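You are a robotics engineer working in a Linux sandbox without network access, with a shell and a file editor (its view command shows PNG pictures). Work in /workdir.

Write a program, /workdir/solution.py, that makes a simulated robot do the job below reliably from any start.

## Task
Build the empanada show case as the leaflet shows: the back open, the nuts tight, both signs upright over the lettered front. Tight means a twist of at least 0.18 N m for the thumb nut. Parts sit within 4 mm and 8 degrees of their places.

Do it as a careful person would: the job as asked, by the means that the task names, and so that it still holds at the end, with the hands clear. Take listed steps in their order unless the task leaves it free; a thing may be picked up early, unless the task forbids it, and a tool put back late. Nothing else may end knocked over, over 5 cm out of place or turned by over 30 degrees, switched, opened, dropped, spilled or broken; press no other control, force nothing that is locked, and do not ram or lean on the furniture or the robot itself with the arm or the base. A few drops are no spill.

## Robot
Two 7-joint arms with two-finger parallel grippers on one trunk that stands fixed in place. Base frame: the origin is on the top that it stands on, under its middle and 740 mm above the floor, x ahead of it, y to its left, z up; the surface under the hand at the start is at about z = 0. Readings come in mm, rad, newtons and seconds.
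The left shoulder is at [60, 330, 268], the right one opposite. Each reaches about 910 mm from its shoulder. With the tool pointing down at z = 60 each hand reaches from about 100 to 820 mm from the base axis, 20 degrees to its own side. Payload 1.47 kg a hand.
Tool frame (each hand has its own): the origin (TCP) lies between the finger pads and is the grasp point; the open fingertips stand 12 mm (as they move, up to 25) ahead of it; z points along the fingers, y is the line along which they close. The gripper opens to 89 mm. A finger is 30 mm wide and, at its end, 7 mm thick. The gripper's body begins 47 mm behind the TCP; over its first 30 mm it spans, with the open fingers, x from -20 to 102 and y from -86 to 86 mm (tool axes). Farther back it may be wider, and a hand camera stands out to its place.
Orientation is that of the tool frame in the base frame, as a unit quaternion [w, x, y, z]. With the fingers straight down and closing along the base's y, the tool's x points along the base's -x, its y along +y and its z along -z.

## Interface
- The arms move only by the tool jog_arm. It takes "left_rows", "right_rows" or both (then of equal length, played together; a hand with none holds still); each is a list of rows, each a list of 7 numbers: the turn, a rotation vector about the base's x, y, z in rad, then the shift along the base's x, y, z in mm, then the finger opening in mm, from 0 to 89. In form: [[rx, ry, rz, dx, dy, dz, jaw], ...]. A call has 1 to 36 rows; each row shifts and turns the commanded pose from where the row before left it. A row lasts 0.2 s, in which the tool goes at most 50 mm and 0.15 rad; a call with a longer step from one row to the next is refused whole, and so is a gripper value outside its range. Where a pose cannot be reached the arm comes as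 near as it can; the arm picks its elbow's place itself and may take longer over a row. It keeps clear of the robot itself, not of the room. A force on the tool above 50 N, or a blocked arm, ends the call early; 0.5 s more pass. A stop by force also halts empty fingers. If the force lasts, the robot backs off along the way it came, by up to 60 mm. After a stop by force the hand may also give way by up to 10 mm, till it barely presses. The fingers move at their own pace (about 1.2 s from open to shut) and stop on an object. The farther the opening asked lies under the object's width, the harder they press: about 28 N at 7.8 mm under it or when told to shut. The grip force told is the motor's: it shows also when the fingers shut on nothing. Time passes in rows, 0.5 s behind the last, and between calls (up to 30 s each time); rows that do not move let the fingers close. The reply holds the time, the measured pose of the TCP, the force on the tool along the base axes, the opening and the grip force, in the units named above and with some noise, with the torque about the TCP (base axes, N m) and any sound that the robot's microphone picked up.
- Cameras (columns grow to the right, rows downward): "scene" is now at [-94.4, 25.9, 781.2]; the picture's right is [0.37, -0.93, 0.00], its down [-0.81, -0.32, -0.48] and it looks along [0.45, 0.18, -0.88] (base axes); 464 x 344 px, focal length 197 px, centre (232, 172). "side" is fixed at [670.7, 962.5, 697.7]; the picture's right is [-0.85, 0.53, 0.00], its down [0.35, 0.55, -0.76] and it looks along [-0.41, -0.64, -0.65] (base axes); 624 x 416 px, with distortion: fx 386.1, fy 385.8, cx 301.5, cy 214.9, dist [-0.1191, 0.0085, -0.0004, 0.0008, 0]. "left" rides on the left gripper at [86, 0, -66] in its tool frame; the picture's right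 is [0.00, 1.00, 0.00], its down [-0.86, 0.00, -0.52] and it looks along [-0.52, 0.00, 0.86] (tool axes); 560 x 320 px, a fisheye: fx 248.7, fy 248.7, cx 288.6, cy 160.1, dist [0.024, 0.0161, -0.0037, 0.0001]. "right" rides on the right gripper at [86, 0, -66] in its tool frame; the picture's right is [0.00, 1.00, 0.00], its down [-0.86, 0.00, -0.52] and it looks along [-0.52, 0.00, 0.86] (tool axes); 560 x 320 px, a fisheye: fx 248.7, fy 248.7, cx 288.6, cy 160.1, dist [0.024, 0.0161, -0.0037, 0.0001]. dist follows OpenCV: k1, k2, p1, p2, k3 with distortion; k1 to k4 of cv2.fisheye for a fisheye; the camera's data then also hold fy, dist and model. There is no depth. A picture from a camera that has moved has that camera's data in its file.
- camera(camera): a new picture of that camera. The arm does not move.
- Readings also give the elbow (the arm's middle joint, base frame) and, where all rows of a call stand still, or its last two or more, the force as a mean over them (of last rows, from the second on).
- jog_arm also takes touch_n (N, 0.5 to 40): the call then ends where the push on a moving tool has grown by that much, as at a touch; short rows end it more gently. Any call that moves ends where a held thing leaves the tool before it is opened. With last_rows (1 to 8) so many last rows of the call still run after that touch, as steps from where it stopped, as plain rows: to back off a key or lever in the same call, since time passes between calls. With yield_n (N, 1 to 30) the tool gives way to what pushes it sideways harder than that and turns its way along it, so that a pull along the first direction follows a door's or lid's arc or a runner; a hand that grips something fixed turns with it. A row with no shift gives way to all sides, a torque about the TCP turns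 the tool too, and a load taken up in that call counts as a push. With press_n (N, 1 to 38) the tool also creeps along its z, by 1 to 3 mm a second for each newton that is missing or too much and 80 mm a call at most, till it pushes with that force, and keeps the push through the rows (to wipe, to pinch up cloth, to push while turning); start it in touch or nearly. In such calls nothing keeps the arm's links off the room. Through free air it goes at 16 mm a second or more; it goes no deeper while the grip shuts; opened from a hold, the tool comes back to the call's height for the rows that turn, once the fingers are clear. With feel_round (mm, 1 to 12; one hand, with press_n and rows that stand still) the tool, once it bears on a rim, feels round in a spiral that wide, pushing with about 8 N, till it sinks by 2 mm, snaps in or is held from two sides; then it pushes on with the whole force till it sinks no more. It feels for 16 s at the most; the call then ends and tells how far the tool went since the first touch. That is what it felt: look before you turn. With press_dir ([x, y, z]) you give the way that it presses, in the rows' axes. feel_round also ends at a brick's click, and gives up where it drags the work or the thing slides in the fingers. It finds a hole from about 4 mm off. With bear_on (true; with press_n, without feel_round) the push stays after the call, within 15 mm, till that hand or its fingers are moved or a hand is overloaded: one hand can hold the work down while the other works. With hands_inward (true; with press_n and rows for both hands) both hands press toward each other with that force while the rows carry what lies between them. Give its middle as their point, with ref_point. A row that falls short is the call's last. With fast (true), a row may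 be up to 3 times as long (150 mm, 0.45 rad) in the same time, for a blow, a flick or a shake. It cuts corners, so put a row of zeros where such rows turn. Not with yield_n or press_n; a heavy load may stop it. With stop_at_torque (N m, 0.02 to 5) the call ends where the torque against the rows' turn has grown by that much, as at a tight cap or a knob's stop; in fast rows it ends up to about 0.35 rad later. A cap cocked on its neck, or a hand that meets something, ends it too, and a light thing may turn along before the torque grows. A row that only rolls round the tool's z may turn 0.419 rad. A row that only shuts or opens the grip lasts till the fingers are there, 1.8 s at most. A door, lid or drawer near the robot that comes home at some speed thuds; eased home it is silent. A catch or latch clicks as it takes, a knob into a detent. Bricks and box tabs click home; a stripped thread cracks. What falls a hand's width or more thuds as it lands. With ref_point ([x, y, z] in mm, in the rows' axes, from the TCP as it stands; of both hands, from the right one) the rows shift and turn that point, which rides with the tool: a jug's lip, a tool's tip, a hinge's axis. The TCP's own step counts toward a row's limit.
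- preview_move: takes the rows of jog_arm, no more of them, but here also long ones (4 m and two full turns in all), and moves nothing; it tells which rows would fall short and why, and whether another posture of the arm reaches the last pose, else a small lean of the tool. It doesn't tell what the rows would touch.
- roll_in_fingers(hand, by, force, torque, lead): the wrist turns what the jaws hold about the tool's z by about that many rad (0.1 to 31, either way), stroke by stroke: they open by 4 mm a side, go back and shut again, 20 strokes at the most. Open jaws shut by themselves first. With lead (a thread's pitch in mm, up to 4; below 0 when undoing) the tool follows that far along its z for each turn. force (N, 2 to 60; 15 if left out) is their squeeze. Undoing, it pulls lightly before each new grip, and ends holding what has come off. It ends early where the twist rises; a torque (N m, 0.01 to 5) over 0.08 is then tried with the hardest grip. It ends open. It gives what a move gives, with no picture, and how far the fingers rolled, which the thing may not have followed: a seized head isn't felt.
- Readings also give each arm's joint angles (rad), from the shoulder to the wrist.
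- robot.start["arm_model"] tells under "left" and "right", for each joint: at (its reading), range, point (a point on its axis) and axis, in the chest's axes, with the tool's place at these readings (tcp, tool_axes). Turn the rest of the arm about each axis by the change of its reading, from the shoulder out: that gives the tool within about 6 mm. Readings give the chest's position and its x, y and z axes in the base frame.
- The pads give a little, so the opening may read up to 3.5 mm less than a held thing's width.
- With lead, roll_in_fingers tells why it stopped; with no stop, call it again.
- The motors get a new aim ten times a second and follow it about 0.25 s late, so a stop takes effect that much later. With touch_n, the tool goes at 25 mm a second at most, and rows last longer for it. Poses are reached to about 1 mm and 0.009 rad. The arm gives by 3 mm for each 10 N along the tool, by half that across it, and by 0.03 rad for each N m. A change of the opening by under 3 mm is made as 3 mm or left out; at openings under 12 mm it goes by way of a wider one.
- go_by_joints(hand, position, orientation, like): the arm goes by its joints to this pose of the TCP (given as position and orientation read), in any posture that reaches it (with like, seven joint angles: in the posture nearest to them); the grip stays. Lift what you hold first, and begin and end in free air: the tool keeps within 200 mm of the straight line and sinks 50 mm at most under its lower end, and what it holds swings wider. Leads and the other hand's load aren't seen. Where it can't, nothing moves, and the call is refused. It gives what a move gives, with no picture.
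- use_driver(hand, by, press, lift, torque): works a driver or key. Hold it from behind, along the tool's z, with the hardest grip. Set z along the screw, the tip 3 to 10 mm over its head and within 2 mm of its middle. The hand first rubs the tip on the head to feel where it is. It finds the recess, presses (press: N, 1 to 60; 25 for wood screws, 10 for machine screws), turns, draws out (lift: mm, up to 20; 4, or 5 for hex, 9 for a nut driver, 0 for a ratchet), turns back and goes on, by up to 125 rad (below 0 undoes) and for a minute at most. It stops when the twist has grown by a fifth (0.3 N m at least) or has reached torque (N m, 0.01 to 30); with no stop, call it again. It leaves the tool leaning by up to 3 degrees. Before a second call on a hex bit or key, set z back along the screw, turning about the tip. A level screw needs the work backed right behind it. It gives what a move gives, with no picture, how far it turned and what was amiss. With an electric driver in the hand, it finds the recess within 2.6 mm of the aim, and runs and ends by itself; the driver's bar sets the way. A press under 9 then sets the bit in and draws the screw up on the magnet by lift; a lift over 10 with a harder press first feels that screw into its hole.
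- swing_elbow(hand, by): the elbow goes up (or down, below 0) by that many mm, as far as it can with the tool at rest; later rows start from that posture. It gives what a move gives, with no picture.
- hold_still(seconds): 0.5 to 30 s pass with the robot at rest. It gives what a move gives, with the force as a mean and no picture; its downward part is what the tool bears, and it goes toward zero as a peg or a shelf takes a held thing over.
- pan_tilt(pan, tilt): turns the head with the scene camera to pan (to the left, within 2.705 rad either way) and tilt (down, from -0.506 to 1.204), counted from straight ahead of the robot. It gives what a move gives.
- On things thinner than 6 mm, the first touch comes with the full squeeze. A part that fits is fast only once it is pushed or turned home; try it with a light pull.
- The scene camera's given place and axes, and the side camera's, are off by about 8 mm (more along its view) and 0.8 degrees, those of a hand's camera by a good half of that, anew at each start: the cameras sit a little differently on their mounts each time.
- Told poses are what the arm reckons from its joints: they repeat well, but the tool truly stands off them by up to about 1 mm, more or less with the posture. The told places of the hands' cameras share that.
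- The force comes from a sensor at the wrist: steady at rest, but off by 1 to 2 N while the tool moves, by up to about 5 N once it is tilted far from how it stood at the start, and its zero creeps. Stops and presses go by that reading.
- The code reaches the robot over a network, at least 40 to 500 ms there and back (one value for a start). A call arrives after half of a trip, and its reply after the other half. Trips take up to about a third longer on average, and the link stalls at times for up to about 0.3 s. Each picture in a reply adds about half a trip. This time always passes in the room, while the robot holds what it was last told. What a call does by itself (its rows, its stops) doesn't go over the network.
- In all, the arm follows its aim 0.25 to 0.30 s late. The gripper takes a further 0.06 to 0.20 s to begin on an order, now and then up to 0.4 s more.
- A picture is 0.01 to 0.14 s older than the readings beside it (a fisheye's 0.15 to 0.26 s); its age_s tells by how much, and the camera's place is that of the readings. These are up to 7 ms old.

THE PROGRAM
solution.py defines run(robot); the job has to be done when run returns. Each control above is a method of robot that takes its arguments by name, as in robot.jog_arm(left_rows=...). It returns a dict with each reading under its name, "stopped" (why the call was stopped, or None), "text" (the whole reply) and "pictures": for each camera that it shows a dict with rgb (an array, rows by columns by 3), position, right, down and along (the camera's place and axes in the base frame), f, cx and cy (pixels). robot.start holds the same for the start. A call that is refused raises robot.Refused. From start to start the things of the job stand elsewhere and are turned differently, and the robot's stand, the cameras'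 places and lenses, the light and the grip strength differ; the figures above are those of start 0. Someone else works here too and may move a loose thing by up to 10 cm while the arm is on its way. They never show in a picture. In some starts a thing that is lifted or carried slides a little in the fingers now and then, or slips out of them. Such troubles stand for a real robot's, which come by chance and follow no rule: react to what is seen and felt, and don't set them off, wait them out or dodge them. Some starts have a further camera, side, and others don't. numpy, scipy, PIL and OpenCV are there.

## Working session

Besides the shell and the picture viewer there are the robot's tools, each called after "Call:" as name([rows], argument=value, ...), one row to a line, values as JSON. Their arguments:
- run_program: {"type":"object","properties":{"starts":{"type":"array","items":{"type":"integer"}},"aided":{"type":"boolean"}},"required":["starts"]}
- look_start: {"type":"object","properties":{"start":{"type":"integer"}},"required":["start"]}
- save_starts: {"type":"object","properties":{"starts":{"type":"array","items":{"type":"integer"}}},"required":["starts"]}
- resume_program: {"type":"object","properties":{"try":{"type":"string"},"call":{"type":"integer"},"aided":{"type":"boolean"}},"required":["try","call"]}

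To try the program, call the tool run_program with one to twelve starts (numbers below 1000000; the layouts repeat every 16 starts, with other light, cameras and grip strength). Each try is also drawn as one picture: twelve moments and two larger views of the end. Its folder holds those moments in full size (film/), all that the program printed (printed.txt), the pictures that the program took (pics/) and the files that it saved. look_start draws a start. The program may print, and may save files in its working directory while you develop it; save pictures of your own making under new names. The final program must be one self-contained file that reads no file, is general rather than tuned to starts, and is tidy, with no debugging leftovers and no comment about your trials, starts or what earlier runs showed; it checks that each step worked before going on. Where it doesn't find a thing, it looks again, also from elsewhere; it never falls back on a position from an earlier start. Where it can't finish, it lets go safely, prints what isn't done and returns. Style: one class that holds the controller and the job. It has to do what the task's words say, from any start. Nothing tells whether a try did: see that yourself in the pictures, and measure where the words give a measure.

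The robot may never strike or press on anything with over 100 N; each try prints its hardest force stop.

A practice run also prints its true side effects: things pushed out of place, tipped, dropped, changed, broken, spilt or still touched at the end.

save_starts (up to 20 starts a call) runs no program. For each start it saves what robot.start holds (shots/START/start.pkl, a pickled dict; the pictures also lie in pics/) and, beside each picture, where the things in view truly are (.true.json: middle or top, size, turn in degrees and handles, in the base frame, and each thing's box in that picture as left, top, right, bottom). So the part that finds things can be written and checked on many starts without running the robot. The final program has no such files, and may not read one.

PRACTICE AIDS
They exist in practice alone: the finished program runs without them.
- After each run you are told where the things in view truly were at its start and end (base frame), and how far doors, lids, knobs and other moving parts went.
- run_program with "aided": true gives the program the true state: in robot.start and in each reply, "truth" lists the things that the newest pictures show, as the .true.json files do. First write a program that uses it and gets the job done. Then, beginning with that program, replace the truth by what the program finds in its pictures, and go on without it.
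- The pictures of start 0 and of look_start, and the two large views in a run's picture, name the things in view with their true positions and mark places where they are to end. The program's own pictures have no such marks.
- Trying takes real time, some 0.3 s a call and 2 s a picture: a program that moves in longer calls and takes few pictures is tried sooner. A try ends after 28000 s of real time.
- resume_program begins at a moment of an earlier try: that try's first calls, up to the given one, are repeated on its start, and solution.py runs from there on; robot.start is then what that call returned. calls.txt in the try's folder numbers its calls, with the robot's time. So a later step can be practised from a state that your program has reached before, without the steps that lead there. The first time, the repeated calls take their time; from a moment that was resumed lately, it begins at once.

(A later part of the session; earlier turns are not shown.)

```bash
cd /workdir; cat mk.sh; wc -l src/*.py; cat src/a_head.py src/b_move.py
```

```text
#!/bin/bash
# mk.sh [final | python expression for ONLY] [experiment file]
cd /workdir; cat src/a_head.py src/b_move.py src/b_see.py src/c_*.py > solution.py
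if [ "$1" != final ]; then cat src/dev.py >> solution.py; echo "ONLY = ${1:-None}" >> solution.py; [ -n "$2" ] && cat $2 >> solution.py; fi
python3 -m py_compile solution.py && wc -l solution.py
   432 src/a_head.py
   275 src/b_move.py
   260 src/b_see.py
   205 src/c_find.py
   264 src/c_hand.py
   289 src/c_job.py
   162 src/dev.py
  1887 total
"""Builds the empanada show case.

Things are found in the pictures of a hand camera: roughly by colour and shape on
a plan of the table, then exactly by fitting their edges. Lengths are in mm and
angles in degrees. Poses are 4 x 4 matrices in the robot's base frame. A thing's
own frame lies in the middle of its underside, with x along its length; the case
has its lettered front towards its -y.
"""
import itertools
from contextlib import suppress
from functools import lru_cache
from types import SimpleNamespace

import cv2
import numpy as np
from numpy.linalg import inv, norm
from scipy.ndimage import gaussian_filter
from scipy.optimize import least_squares
from scipy.spatial.transform import Rotation

# Half length, half width and height.
SIZE = {
    'base': (120, 80, 27), 'roof': (120, 80, 8), 'whole case': (120, 80, 147), 'tray': (75, 42.5, 20),
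    'tea light': (19, 19, 16), 'nut': (13, 13, 13), 'post': (12, 12, 120),
    'long pane': (94.5, 2, 118), 'short pane': (54.5, 2, 118),
    'black sign': (28, 3, 44), 'yellow sign': (28, 3, 44),
    'post rack': (113.5, 20, 8), 'pane rack': (109, 56, 8), 'sign rack': (39, 39.5, 8),
}
COUNT = {'tea light': 2, 'post': 4, 'short pane': 2, 'nut': 4}
ROUND = ('tea light', 'nut')
PANES = ('long pane', 'short pane')
SIGNS = ('black sign', 'yellow sign')
RACKS = {
    'pane rack': [('long pane', 0, 45), ('short pane', 45, 0), ('short pane', -45, -45)],
    'post rack': [('post', x, 0) for x in (-90, -30, 30, 90)],
    'sign rack': [('yellow sign', 0, 24), ('black sign', 0, -24)],
}
RODS = [(102, -62), (102, 62), (-102, 62), (-102, -62)]
RINGS = (-28, 28)
HOLDERS = {'black sign': (-42, -52), 'yellow sign': (42, -52)}
HANDLE = 4  # how far the roof's handle lies behind its middle
DECK, LEDGE, EAVES, ROOF_TOP, HOLDER_TOP, ROD_TOP = 27, 53, 147, 155, 166, 167  # heights of the case
COLLAR = 4  # height of the narrow foot of a nut
PITCH = 1.0  # of the rods' thread
TIGHT = 0.24  # N m

# Height of the TCP over the thing's underside, its width there, and the opening to come with.
GRASP = {
    'tea light': (31, 38, 58), 'tray': (16.5, 85, 89), 'post': (105, 24, 42),
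    'long pane': (105, 4, 30), 'short pane': (105, 4, 30), 'roof': (37, 20, 46),
    'nut': (28.5, 26, 46), 'black sign': (46, 6, 24), 'yellow sign': (46, 6, 24),
}
SEARCH = (0, 1.2, -1.2, 2.4, -2.4, 0.6, -0.6, 3.6, -3.6)  # sideways offsets at which a slot is tried
CRUISE = 315  # height at which the TCP crosses the table
ELBOW = 500  # height under which the elbow is swung up again
SURVEY = [(400, 560, 180), (300, 400, 90), (400, 300, 180), (300, 200, -90),
          (220, -20, -90), (300, -170, 180), (380, 0, 180)]  # x, y and yaw of the hand

# Colour contrasts that mark an edge; ANY takes every change of colour.
RED, WARM, YELLOW, DARK, BLACK, ANY = (1, -.5, -.5), (1, 0, -1), (.3, .7, -1), (-.5, -.5, 0), (-1.3, 0, .8), (0, 0, 0)

DOWN = np.diag([-1.0, 1.0, -1.0, 1.0])  # the tool with its fingers straight down
TABLE = ((0, -360), (640, 720))  # the area in which things are sought
BEYOND = (-200, 600)  # a spot off the table, behind the robot's left shoulder
BENCH = ((210, -180), (360, 560))  # the area in which things may be set down


class Trouble(Exception):
    """A step did not go as planned."""


class OutOfReach(Trouble):
    """The arm could not follow."""


class Thing(SimpleNamespace):
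    """A part or a rack: its kind, its pose, and its slot (rack, x, y) if it stands in one."""

    def __init__(self, kind, where, slot=None):
        super().__init__(kind=kind, where=where, slot=slot)

    @property
    def astray(self):
        """Whether it is neither in its rack nor, if it has none, upright on the table."""
        if self.kind in ('post', *PANES, *SIGNS):
            return not self.slot
        return norm(self.where[2] - [0, 0, 1, 0]) > 0.01


def pose(x=0, y=0, z=0, roll=0, pitch=0, yaw=0):
    """A shift and a turn, the latter given as a rotation vector."""
    matrix = np.eye(4)
    matrix[:3, :3] = cv2.Rodrigues(np.radians([float(roll), pitch, yaw]))[0]
    matrix[:3, 3] = x, y, z
    return matrix


def at(frame, points):
    return np.asarray(points, float) @ frame[:3, :3].T + frame[:3, 3]


def heading(frame):
    return np.degrees(np.arctan2(frame[1, 0], frame[0, 0]))


def slant(frame):
    """How far a frame's z is from the upright, up or down."""
    return np.degrees(np.arccos(min(1, abs(frame[2, 2]))))


def apart(a, b):
    """Distance of two poses in plan."""
    return norm(a[:2, 3] - b[:2, 3])


def difference(a, b):
    """The shift and the rotation vector that lead from pose a to pose b."""
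    return np.r_[b[:3, 3] - a[:3, 3], Rotation.from_matrix(b[:3, :3] @ a[:3, :3].T).as_rotvec(degrees=True)]


def between(a, b, share):
    change = share * difference(a, b)
    result = pose(0, 0, 0, *change[3:]) @ a
    result[:3, 3] = a[:3, 3] + change[:3]
    return result


def straight(a, b, step):
    """The poses after a on the straight way to b, at most a step apart."""
    change = difference(a, b)
    count = int(max(norm(change[:3]) / step, norm(change[3:]) / min(step, 8))) + 1
    return [between(a, b, (k + 1) / count) for k in range(count)]


def nearest(poses, other):
    return min(poses, key=lambda where: norm(difference(where, other)[3:]))


def halves(kind):
    return np.multiply(SIZE[kind], (1, 1, 0.5))


def middle(kind, where):
    return where @ pose(z=halves(kind)[2])


def flipped(kind, where):
    """The pose of a thing turned upside down in its place."""
    return where @ pose(z=SIZE[kind][2], roll=180)


def turns(kind):
    """The turns about the upright after which a thing has the same outline."""
    return range(0, 360, 15 if kind in ROUND else 90 if kind in ('post', 'sign rack') else 180)


def ramp(value, zero, one):
    return np.clip((value - zero) / (one - zero), 0, 1)


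def fingertip(opening):
    """How far the fingertips stand ahead of the TCP."""
    return np.interp(opening, (0, 26, 38, 60, 89), (24.7, 25.2, 24.2, 21.0, 12.2))


def block(low, high, step):
    """Points that fill a box."""
    axes = [np.linspace(a, b, int(np.ceil((b - a) / step)) + 1) for a, b in zip(low, high)]
    return np.stack(np.meshgrid(*axes), -1).reshape(-1, len(axes))


@lru_cache(maxsize=16)
def hand_points(opening):
    """Points that fill the hand and its camera, in the tool's frame."""
    gap, tip = opening / 2, fingertip(opening)
    finger = np.vstack([block((-15, gap, tip - 14), (15, gap + 8, tip), 6),
                        block((-15, gap, tip - 40), (15, gap + 16, tip - 14), 8),
                        block((-15, gap, -47), (15, gap + 44, tip - 42), 8)])
    boxes = [((-22, -42 - gap, -77), (22, 42 + gap, -47)), ((-42, -58, -250), (42, 58, -77)),
             ((70, -17, -100), (108, 17, -52)), ((-57, -20, -135), (100, 20, -77))]
    return np.vstack([finger, finger * [1, -1, 1], *(block(low, high, 10) for low, high in boxes)])


def bulk(kind):
    """Upright boxes that hold a thing: rows of x, y, half length, half width and height."""
    boxes = [(0, 0, *SIZE[kind])]
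    if kind == 'base':
        boxes += [(x, y, 3, 3, ROD_TOP) for x, y in RODS] + [(x, 0, 12, 48, LEDGE + 9) for x in (-70, 70)]
    if kind == 'roof':
        boxes += [(0, HANDLE, 28, 10, 34)] + [(x, y, 32, 7, 19) for x, y in HOLDERS.values()]
    if kind == 'tray':
        boxes = [(0, 0, 75, 42.5, 2)] + [box for k in (1, -1) for box in ((71 * k, 0, 4, 42.5, 20), (0, 38.5 * k, 75, 4, 20))]
    for part, x, y in RACKS.get(kind, []):
        boxes += [(x, y, 3, 3, 26) if part == 'post' else (x, y, SIZE[part][0] + 7, 9, 26 if part in PANES else 20)]
    return boxes


def corners(kind):
    """The corners of a thing, about its middle."""
    return halves(kind) * list(itertools.product((-1, 1), repeat=3))


def rested(kind, where, slack):
    """A pose made level and put on the table, where that raises or lowers no corner by more than the slack."""
    centre = middle(kind, where)
    axis = abs(centre[2, :3]).argmax()
    x, y, _ = np.degrees(centre[:3, axis] * np.sign(centre[2, axis]))
    level = pose(*centre[:3, 3], roll=y, pitch=-x) @ pose(*-centre[:3, 3]) @ centre
    if abs(at(level, corners(kind)) - at(centre, corners(kind)))[:, 2].max() > slack:
        return where
    if level[2, 3] < halves(kind)[axis] + slack:
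        level[2, 3] = halves(kind)[axis]
    return level @ pose(z=-halves(kind)[2])


def pinches(kind, where, leans):
    """Tool poses that take a post or a sign by its flanks near its top, leaning by some angles from its upright.

    One corner of the fingertips reaches nearly across the thing. A post has two tops.
    """
    if kind == 'post':
        height, depth, tip, ends, sides = 98, 9, 25, (where, flipped(kind, where)), turns(kind)
    else:
        height, depth, tip, ends, sides = 37, 2.5, 21.5, (where,), (90, 270)
    return [end @ pose(z=height, yaw=turn) @ pose(-side * depth, pitch=side * lean) @ pose(15 * side, 0, tip) @ DOWN
            if lean <= 90 else end @ pose(z=height - 30, yaw=turn) @ pose(-side * depth, pitch=side * lean) @ pose(-15 * side, 0, tip) @ DOWN
            for end in ends for turn in sides for side in (1, -1) for lean in leans]


def rim_pinches(kind, where, lean, inset):
    """Tool poses that take a round thing by its rim, leaning by an angle from its upright.

    Its middle lies inside the fingertips' corner that is away from the camera, by an inset.
    """
    centre = where @ pose(z=(SIZE[kind][2] + COLLAR * (kind == 'nut')) / 2)
    spin = np.degrees(np.arctan2(where[2, 1], where[2, 0]))  # keeps the fingers' closing line level
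    return [centre @ pose(yaw=spin + turn) @ pose(pitch=-lean) @ pose(inset - 16, 0, 27 - 1.25 * inset) @ DOWN
            for turn in (turns(kind) if slant(where) < 45 else (0, 180))]


def edge_bites(kind, where):
    """Places at which a pane can be taken and then stood upright.

    Each is the pane's pose with that edge as its top, a frame on the edge with z towards the hand and y on the
    upper side, the turn of the hand that keeps its camera off the pane, and how far the hand is from square.
    """
    half, _, height = SIZE[kind]
    places = [(x, height, 0, 0) for x in np.linspace(17 - half, half - 17, 7)]
    for k in (1, -1):
        places += [(k * x, height, k * lean, lean) for x in (0, half / 2, half - 12) for lean in (22, 45)]
        places += [(k * half, height - down, k * 55, 35) for down in (15, 40)]
    bites = []
    for end in (where, flipped(kind, where)):
        end = end @ pose(yaw=180 * (end[2, 1] < 0))
        bites += [(end, end @ pose(x, 0, z, pitch=lean), side, askew)
                  for x, z, lean, askew in places for side in (0, 180) if lean * (side - 90) <= 0]
    return bites


def moved(frame, edges):
    return np.c_[at(frame, edges[:, :3]), edges[:, 3:6] @ frame[:3, :3].T, edges[:, 6:]]


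# An edge is a row of point, direction and contrast, with the thing on its left.

def line(a, b, count, contrast=ANY):
    a, b = np.array(a, float), np.array(b, float)
    share = (np.arange(count)[:, None] + 0.5) / count
    return np.hstack([a + share * (b - a), np.tile([*(b - a) / norm(b - a), *contrast], (count, 1))])


def circle(x, y, z, radius, count, contrast=ANY):
    angle = np.linspace(0, 2 * np.pi, count, endpoint=False)
    c, s, o = np.cos(angle), np.sin(angle), np.zeros(count)
    return np.c_[x + radius * c, y + radius * s, z + o, -s, c, o, np.tile(contrast, (count, 1))]


def rounded(edges, radius, eye):
    """The outline, seen from the eye, of edges that are rounded by a radius."""
    outward = np.cross(edges[:, 3:6], eye - edges[:, :3])
    return np.c_[edges[:, :3] + radius * outward / norm(outward, axis=1)[:, None], edges[:, 3:]]


def tube(axis, radius, eye):
    return rounded(np.vstack([axis, axis * [1, 1, 1, -1, -1, -1, 1, 1, 1]]), radius, eye)


def rim(half_x, half_y, top, inset, step, contrast=ANY, foot=None, eye=None, x=0, y=0):
    """The sides of a rectangle; with a foot, those that face the eye are taken down there."""
    sides = []
    for normal, out, half in (((1, 0), half_x, half_y), ((0, 1), half_y, half_x),
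                              ((-1, 0), half_x, half_y), ((0, -1), half_y, half_x)):
        centre = np.array([x + out * normal[0], y + out * normal[1], top], float)
        if foot is not None and (eye - centre)[:2] @ normal > 0:
            centre[2] = foot
        along = np.array([-normal[1], normal[0], 0]) * max(half - inset, 0.5)
        sides.append(line(centre - along, centre + along, max(2, int(2 * norm(along) / step)), contrast))
    return np.vstack(sides)


def flanks(half_x, half_y, low, high, count, eye, contrast=ANY):
    """The two upright edges that bound a box as seen from the eye."""
    feet = np.array(list(itertools.product((-half_x, half_x), (-half_y, half_y))))
    sight = (feet - eye[:2]) @ [1, 1j]
    bearing = np.angle(sight / -(eye[0] + 1j * eye[1]))
    left, right = feet[bearing.argmax()], feet[bearing.argmin()]
    return np.vstack([line((*left, high), (*left, low), count, contrast),
                      line((*right, low), (*right, high), count, contrast)])


def trim(kind):
    """The red lines on a pane: left, right, top and bottom."""
    x = SIZE[kind][0] - 13.6
    return np.vstack([line((side, 0, 20), (side, 0, 98), 16, RED) for side in (-x, x)]
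                     + [line((6 - x, 0, z), (x - 6, 0, z), 24, RED) for z in (109.5, 8.5)])


def silhouette(kind, eye, contrast):
    """The edges that bound a box-shaped thing as seen from the eye."""
    edges = []
    for shift in range(3):
        frame = pose(z=SIZE[kind][2] / 2)
        frame[:3, :3] = np.roll(np.eye(3), shift, 1)
        a, b, c = np.roll(halves(kind), shift)
        edges.append(moved(frame, flanks(a, b, -0.9 * c, 0.9 * c, int(c / 3) + 1, at(inv(frame), eye), contrast)))
    return np.vstack(edges)


def drum(radius, low, high, count, eye):
    """The edges of a cylinder that show from an eye."""
    ends = []
    for z, shows in ((high, eye[2] > high), (low, eye[2] < low)):
        end = circle(0, 0, z, radius - 0.3 * shows, count)
        facing = ((eye - end[:, :3]) * end[:, :3])[:, :2].sum(1) > 0
        ends.append(end if shows else end[facing][::2])
    return np.vstack(ends)


def outline(kind, eye, fallen):
    """The edges of a thing that show from an eye, both in the thing's frame."""
    if kind == 'ring':
        return tube(circle(0, 0, 3, 21.9, 20, YELLOW), 2.2, eye)
    if kind == 'rod':
< truncated lines 358-439 >
...0, halves(kind)[2]]
        return 'trim', inside, np.vstack([inside[::2] * 0.75, inside[1::2] * 1.25])
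    half = halves(kind)
    spread = (half + 14) * (half > half.min() if kind != 'post' else 1)  # a flat thing counts as its middle plane
    points = np.random.default_rng(0).uniform(-spread, spread, (3000, 3))
    beyond = norm(points, axis=1) - half[0] if kind in ROUND else np.where(spread, abs(points) - half, -99).max(1)
    tint = {'post': 'ribbed', 'black sign': 'black', 'tray': 'dark', 'roof': 'wood'}.get(kind, 'yellow')
    return tint, points[(-12 < beyond) & (beyond < -2)][:50], points[(3 < beyond) & (beyond < 12)][:70]


class Builder:
    """Does the job with the left hand; the right one stays out of the way."""

    def __init__(self, robot):
        self.robot = robot
        self.reading = dict(robot.start)
        self.mount = np.eye(4)  # the camera's true place, seen from the told one
        self.white = None  # the camera's colour cast
        self.case = None  # pose of the base
        self.loose, self.built = [], []  # things on the table, and on the case in its frame
        self.held = self.hold = None  # the thing in the hand, and its pose in the tool's frame
        self.width, self.opening = 0, 89  # the width of what the fingers last took, and the opening that frees it
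        self.cruise = CRUISE
        self.brink = -np.inf  # x of the table's near edge, once it has been felt
        self.tried = []  # poses of the tool that the present step has used
        self.use('left')

    # ---------------------------------------------------------------- moving

    def use(self, hand):
        self.hand, self.model = hand, self.robot.start['arm_model'][hand]
        self.shoulder = np.add(self.robot.start['chest position'], self.model['point'][0])
        self.aim, self.jaw = self.tool(), min(self.read('width'), 89)

    def call(self, control, **arguments):
        reply = getattr(self.robot, control)(**arguments)
        self.reading.update(reply)
        return reply

    def read(self, name):
        return self.reading[f'{self.hand}_{name}']

    def tool(self):
        """The measured pose of the tool."""
        tool = pose(*self.read('position'))
        tool[:3, :3] = Rotation.from_quat(np.roll(self.read('orientation'), -1)).as_matrix()
        return tool

    def rows(self, path, jaws):
        changes = [difference(a, b) for a, b in zip([self.aim, *path], path)]
        return [np.r_[np.radians(c[3:]), c[:3], jaw].tolist() for c, jaw in zip(changes, jaws)]

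    def follow(self, path, jaws=None, **options):
        """Leads the tool through a path of one pose a row; tells whether nothing stopped it."""
        jaws = jaws or [self.jaw] * len(path)
        for first in range(0, len(path), 36):
            start, part = self.aim, path[first:first + 36]
            reply = self.call('jog_arm', **{f'{self.hand}_rows': self.rows(part, jaws[first:])}, **options)
            self.aim, self.jaw = part[-1], jaws[first + len(part) - 1]
            short = 'out of reach' in reply['text']
            if "on the row's line" in reply['text']:
                passed = [between(a, b, k / 20) for a, b in zip([start, *part], part) for k in range(21)]
                self.aim = min(passed, key=lambda where: norm(difference(where, self.tool())))
            elif reply['stopped'] or short or 'press_n' in options:
                self.aim = self.tool()
            if self.held and not self.gripping():
                kind, self.held = self.held.kind, None
                self.loose.append(Thing(kind, pose(z=1) @ self.aim @ self.hold))
                raise Trouble(f'the {kind} left the fingers')
            if short:
                raise OutOfReach('the arm could not reach')
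            if reply['stopped']:
                return False
        return True

    def lead(self, target, step, **options):
        """Moves straight; an arm that falls short gets more tries to find a place for its elbow."""
        for _ in range(2):
            with suppress(OutOfReach):
                return self.follow(straight(self.aim, target, step), **options)
        return self.follow(straight(self.aim, target, step), **options)

    def move(self, target, step=40):
        """Moves straight through free air."""
        for _ in range(2):
            if not self.lead(target, step):
                raise Trouble('the hand met something')
            miss = difference(target, self.tool())
            if norm(miss[:3]) < 2 and norm(miss[3:]) < 1:
                return
            self.aim = self.tool()  # a press has left the commanded pose elsewhere

    def touch(self, target, force=3, step=3):
        """Moves slowly and straight; tells whether the tool touched something on its way."""
        touched = not self.lead(target, step, touch_n=force)
        if not touched and norm(difference(target, self.tool())[:3]) > 8:
            self.aim = self.tool()
            raise OutOfReach('the arm stopped short')
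        return touched

    def feel(self, radius):
        """Feels round for the way in, pressing down."""
        self.follow([self.aim] * 3, press_n=8, feel_round=radius)

    def grip(self, opening):
        self.follow([self.aim], [float(np.clip(opening, 0, 89))])

    def gripping(self):
        return -2.5 < self.read('width') - self.width < 2

    def backed(self, tool):
        """The tool drawn back along its fingers and up to cruising height."""
        tool = tool @ pose(z=np.clip((self.cruise - tool[2, 3]) / tool[2, 2], -160, 0))
        return pose(z=max(0, self.cruise - tool[2, 3])) @ tool

    def polar(self, tool):
        """A pose as bearing and distance from the shoulder, height, and twist of the wrist."""
        x, y = tool[:2, 3] - self.shoulder[:2]
        bearing, yaw = np.degrees([np.arctan2(y, x), np.arctan2(-tool[0, 1], tool[1, 1])])
        return np.array([bearing, np.hypot(x, y), tool[2, 3], (yaw - bearing) % 360 - 180])

    def upright(self, bearing, distance, height, twist):
        return (pose(*self.shoulder[:2], yaw=bearing) @ pose(distance, 0, height, yaw=twist + 180)) @ DOWN

    def posture(self, target):
        """Joint angles for a pose, with the elbow over the line from shoulder to hand if the wrist allows it."""
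        points, axes = np.array(self.model['point']), np.array(self.model['axis'])
        home = pose(*self.model['tcp'])
        home[:3, :3] = np.transpose(self.model['tool_axes'])

        def miss(angles):
            arm = pose(*self.robot.start['chest position'])
            for turn, point, axis in zip(np.degrees(angles - self.model['at']), points, axes):
                arm = arm @ pose(*point, *turn * axis) @ pose(*-point)
            return np.r_[((arm @ home - target) / [1, 1, 1, 300]).ravel(), angles[2] / 30, max(0, abs(angles[6]) - 2.9)]

        bearing, _, _, twist = np.radians(self.polar(target))
        return least_squares(miss, [bearing * axes[0, 2], 0, 0, 1.8, 0, 1.4, twist * axes[6, 2]]).x

    def rise(self):
        """Draws the hand back to cruising height, if need be towards the middle of the table."""
        for share in (0, 0.2, 0.5):
            if self.aim[2, 3] < self.cruise - 3:
                target = self.backed(self.aim)
                target[:2, 3] += share * (np.mean(TABLE, 0) - target[:2, 3])
                with suppress(OutOfReach):
                    self.move(target)

    def sweep(self, target, shares):
        """Poses on a way round the shoulder to a target, at shares of that way."""
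        start, end = self.polar(self.aim), self.polar(target)
        leans = inv(self.upright(*start)) @ self.aim, inv(self.upright(*end)) @ target
        return [self.upright(*start + share * (end - start)) @ between(*leans, share) for share in shares]

    def glide(self, target):
        """Sweeps round the shoulder to a pose, starting and stopping gently."""
        coarse = self.sweep(target, np.linspace(0, 1, 11))
        pace = max(max(norm(change[:3]) / 46, norm(change[3:]) / 8) for change in map(difference, coarse, coarse[1:]))
        speeds = np.r_[0.3, 0.7, np.ones(int(10 * pace)), 0.7, 0.3]
        if not self.follow(self.sweep(target, np.cumsum(speeds) / speeds.sum())):
            raise Trouble('the hand met something')

    def lift_elbow(self):
        """Swings the elbow up again; it drifts aside in long moves, most of all if the hand leans."""
        if self.read('elbow')[2] < ELBOW:
            with suppress(self.robot.Refused):
                self.call('swing_elbow', hand=self.hand, by=200)

    def descend(self, target):
        """Moves straight down through free air, with a leaning hand in stages."""
        for share in (1 / 3, 1 / 2, 0.85) if slant(target) > 8 and self.aim[2, 3] > target[2, 3] + 100 else ():
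            self.move(between(self.aim, target, share))
            self.lift_elbow()
        self.move(target)

    def travel(self, target):
        """Rises, then crosses the table to a high pose: by the joints, or with a load in an even sweep."""
        self.rise()
        if not self.held:
            turn = np.roll(Rotation.from_matrix(target[:3, :3]).as_quat(), 1)
            with suppress(self.robot.Refused):
                stopped = self.call('go_by_joints', hand=self.hand, position=target[:3, 3].tolist(),
                                    orientation=turn.tolist(), like=self.posture(target).tolist())['stopped']
                self.aim = self.tool() if stopped else target
                if not stopped:
                    return
        for share in (1 / 3, 1 / 2, 1) if max(slant(self.aim), slant(target)) > 8 else (1,):
            self.glide(self.sweep(target, [share])[0])
            self.lift_elbow()

    # ---------------------------------------------------------------- choosing poses

    def things(self, ignore=None):
        """The kind and pose of all that is known."""
        return ([(thing.kind, thing.where) for thing in self.loose if thing is not ignore]
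                + [(thing.kind, self.case @ thing.where) for thing in self.built]
                + [('base', self.case)] + [('whole case', self.case)] * len(self.has('roof')))

    def fellows(self, kind):
        return [(other, where) for other, where in self.things() if other == kind]

    @staticmethod
    def gaps(points, things):
        """How far each of some points keeps from some things."""
        gaps = np.full(len(points), 99.0)
        for kind, where in things:
            if norm(np.clip(where[:3, 3], points.min(0), points.max(0)) - where[:3, 3]) < 250:
                local = at(inv(where), points)
                for x, y, half_x, half_y, top in bulk(kind):
                    gaps = np.minimum(gaps, (abs(local - [x, y, top / 2]) - [half_x, half_y, top / 2]).max(1))
        return gaps

    def room(self, points, ignore=None):
        return self.gaps(points, self.things(ignore)).min()

    def berth(self, points):
        """About how far each of some points keeps from the robot's shoulders and its mast."""
        x, y, z = self.shoulder
        columns = ((x, y, 50, 0, z + 60), (x + 12, y, 61, 0, 30), (x, -y, 64, 0, z),
                   (x, -y, 125, z - 90, z + 130), (0, 0, 25, 0, 800), (20, 0, 55, 0, 115))
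        return np.min([np.max([norm(points[:, :2] - [x, y], axis=1) - radius, low - points[:, 2], points[:, 2] - high], 0)
                       for x, y, radius, low, high in columns], 0)

    def wrist(self, tool):
        """About where the hand ends, where the wrist bends, and a point of the forearm."""
        end = at(tool, [0, 0, -247])
        inward = np.r_[self.shoulder[:2] - end[:2], 0]
        across = inward - tool[:3, 2] * (inward @ tool[:3, 2])
        bend = end + 76 * across / norm(across)
        return np.array([end, bend, bend + 80 * inward / norm(inward) + [0, 0, 50]])

    def strain(self, tool):
        """How ill a pose suits the arm, in the same coin as millimetres of missing room."""
        reach = norm(self.wrist(tool)[1] - self.shoulder)
        twist = abs(self.polar(tool)[3])
        return max(0, 165 - reach) + max(0, reach - 630) * 2 + max(0, twist - 140) + 40 * (twist > 165)

    def cost(self, tool, opening, ignore=None):
        """How bad a pose is; without room for the hand it is infinitely so.

        Good ones are easy for the arm, upright, not tried yet, and keep away from the leaflet behind the things.
        """
        if tool[2, 2] > -0.47:
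            return np.inf
        back, high = tool @ pose(z=-50), self.backed(tool)
        way = [tool] if slant(tool) < 3 else [tool, back, between(back, high, 0.35)]
        points = np.vstack([at(where, hand_points(opening)) for where in way])
        x, y, z = points.T
        if ((z < 0) & (x > self.brink - 3)).any():
            return np.inf
        room = min(self.room(points, ignore), self.room(self.wrist(tool), ignore) - 60)
        if room < -1:
            return np.inf
        room = min(room, self.berth(points).min() - 3)
        return (max(0, 20 - room) + 4 * max(0, 4 - room) + 100 * (room < -1) + max(map(self.strain, [*way, high]))
                + sum(max(0, 35 - norm(difference(tool, other)) / 2) for other in self.tried)
                + 12 * (slant(tool) > 8) + slant(tool) / 5 + ((x - 0.3 * z - 400)[y < 330].max(initial=0) / 35) ** 2
                + abs(self.polar(tool)[3] - self.polar(self.aim)[3]) / 120)

    def reachable(self, stops, path=()):
        """Tells whether the tool can follow a path and then go straight to each of some poses."""
        starts = [[self.aim, *path][-1], *stops]
        path = [*path, *(between(a, b, share) for a, b in zip(starts, stops) for share in np.linspace(0, 1, 9)[1:])]
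        rows = self.rows(path, itertools.repeat(self.jaw))
        return 'every row is in reach' in self.call('preview_move', **{f'{self.hand}_rows': rows})['text']

    def go_over(self, groups, opening, ignore=None, lift=0):
        """Brings the hand high over the best of some poses that it can reach and leave, and returns that pose.

        The poses come in groups, of which each is a worse choice than the one before.
        """
        rated = [(self.cost(tool, opening, ignore) + 55 * rank, tool) for rank, tools in enumerate(groups)
                 for tool in sorted(tools, key=lambda tool: self.strain(tool) + 999 * (tool[2, 2] > -0.47))[:240]]
        rated = sorted((pair for pair in rated if pair[0] < np.inf), key=lambda pair: pair[0])
        for rank, (_, tool) in enumerate(rated[:80]):
            high = pose(z=self.cruise - tool[2, 3]) @ tool if self.held else self.backed(tool)
            stops = [tool, pose(z=lift) @ tool, self.backed(pose(z=lift) @ tool)]
            with suppress(OutOfReach):
                if rank < 2 or self.reachable(stops, self.sweep(high, np.linspace(0.1, 1, 10))):
                    self.travel(high)
                    if self.reachable(stops):
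                        return tool
        raise OutOfReach('the arm could not reach')
```

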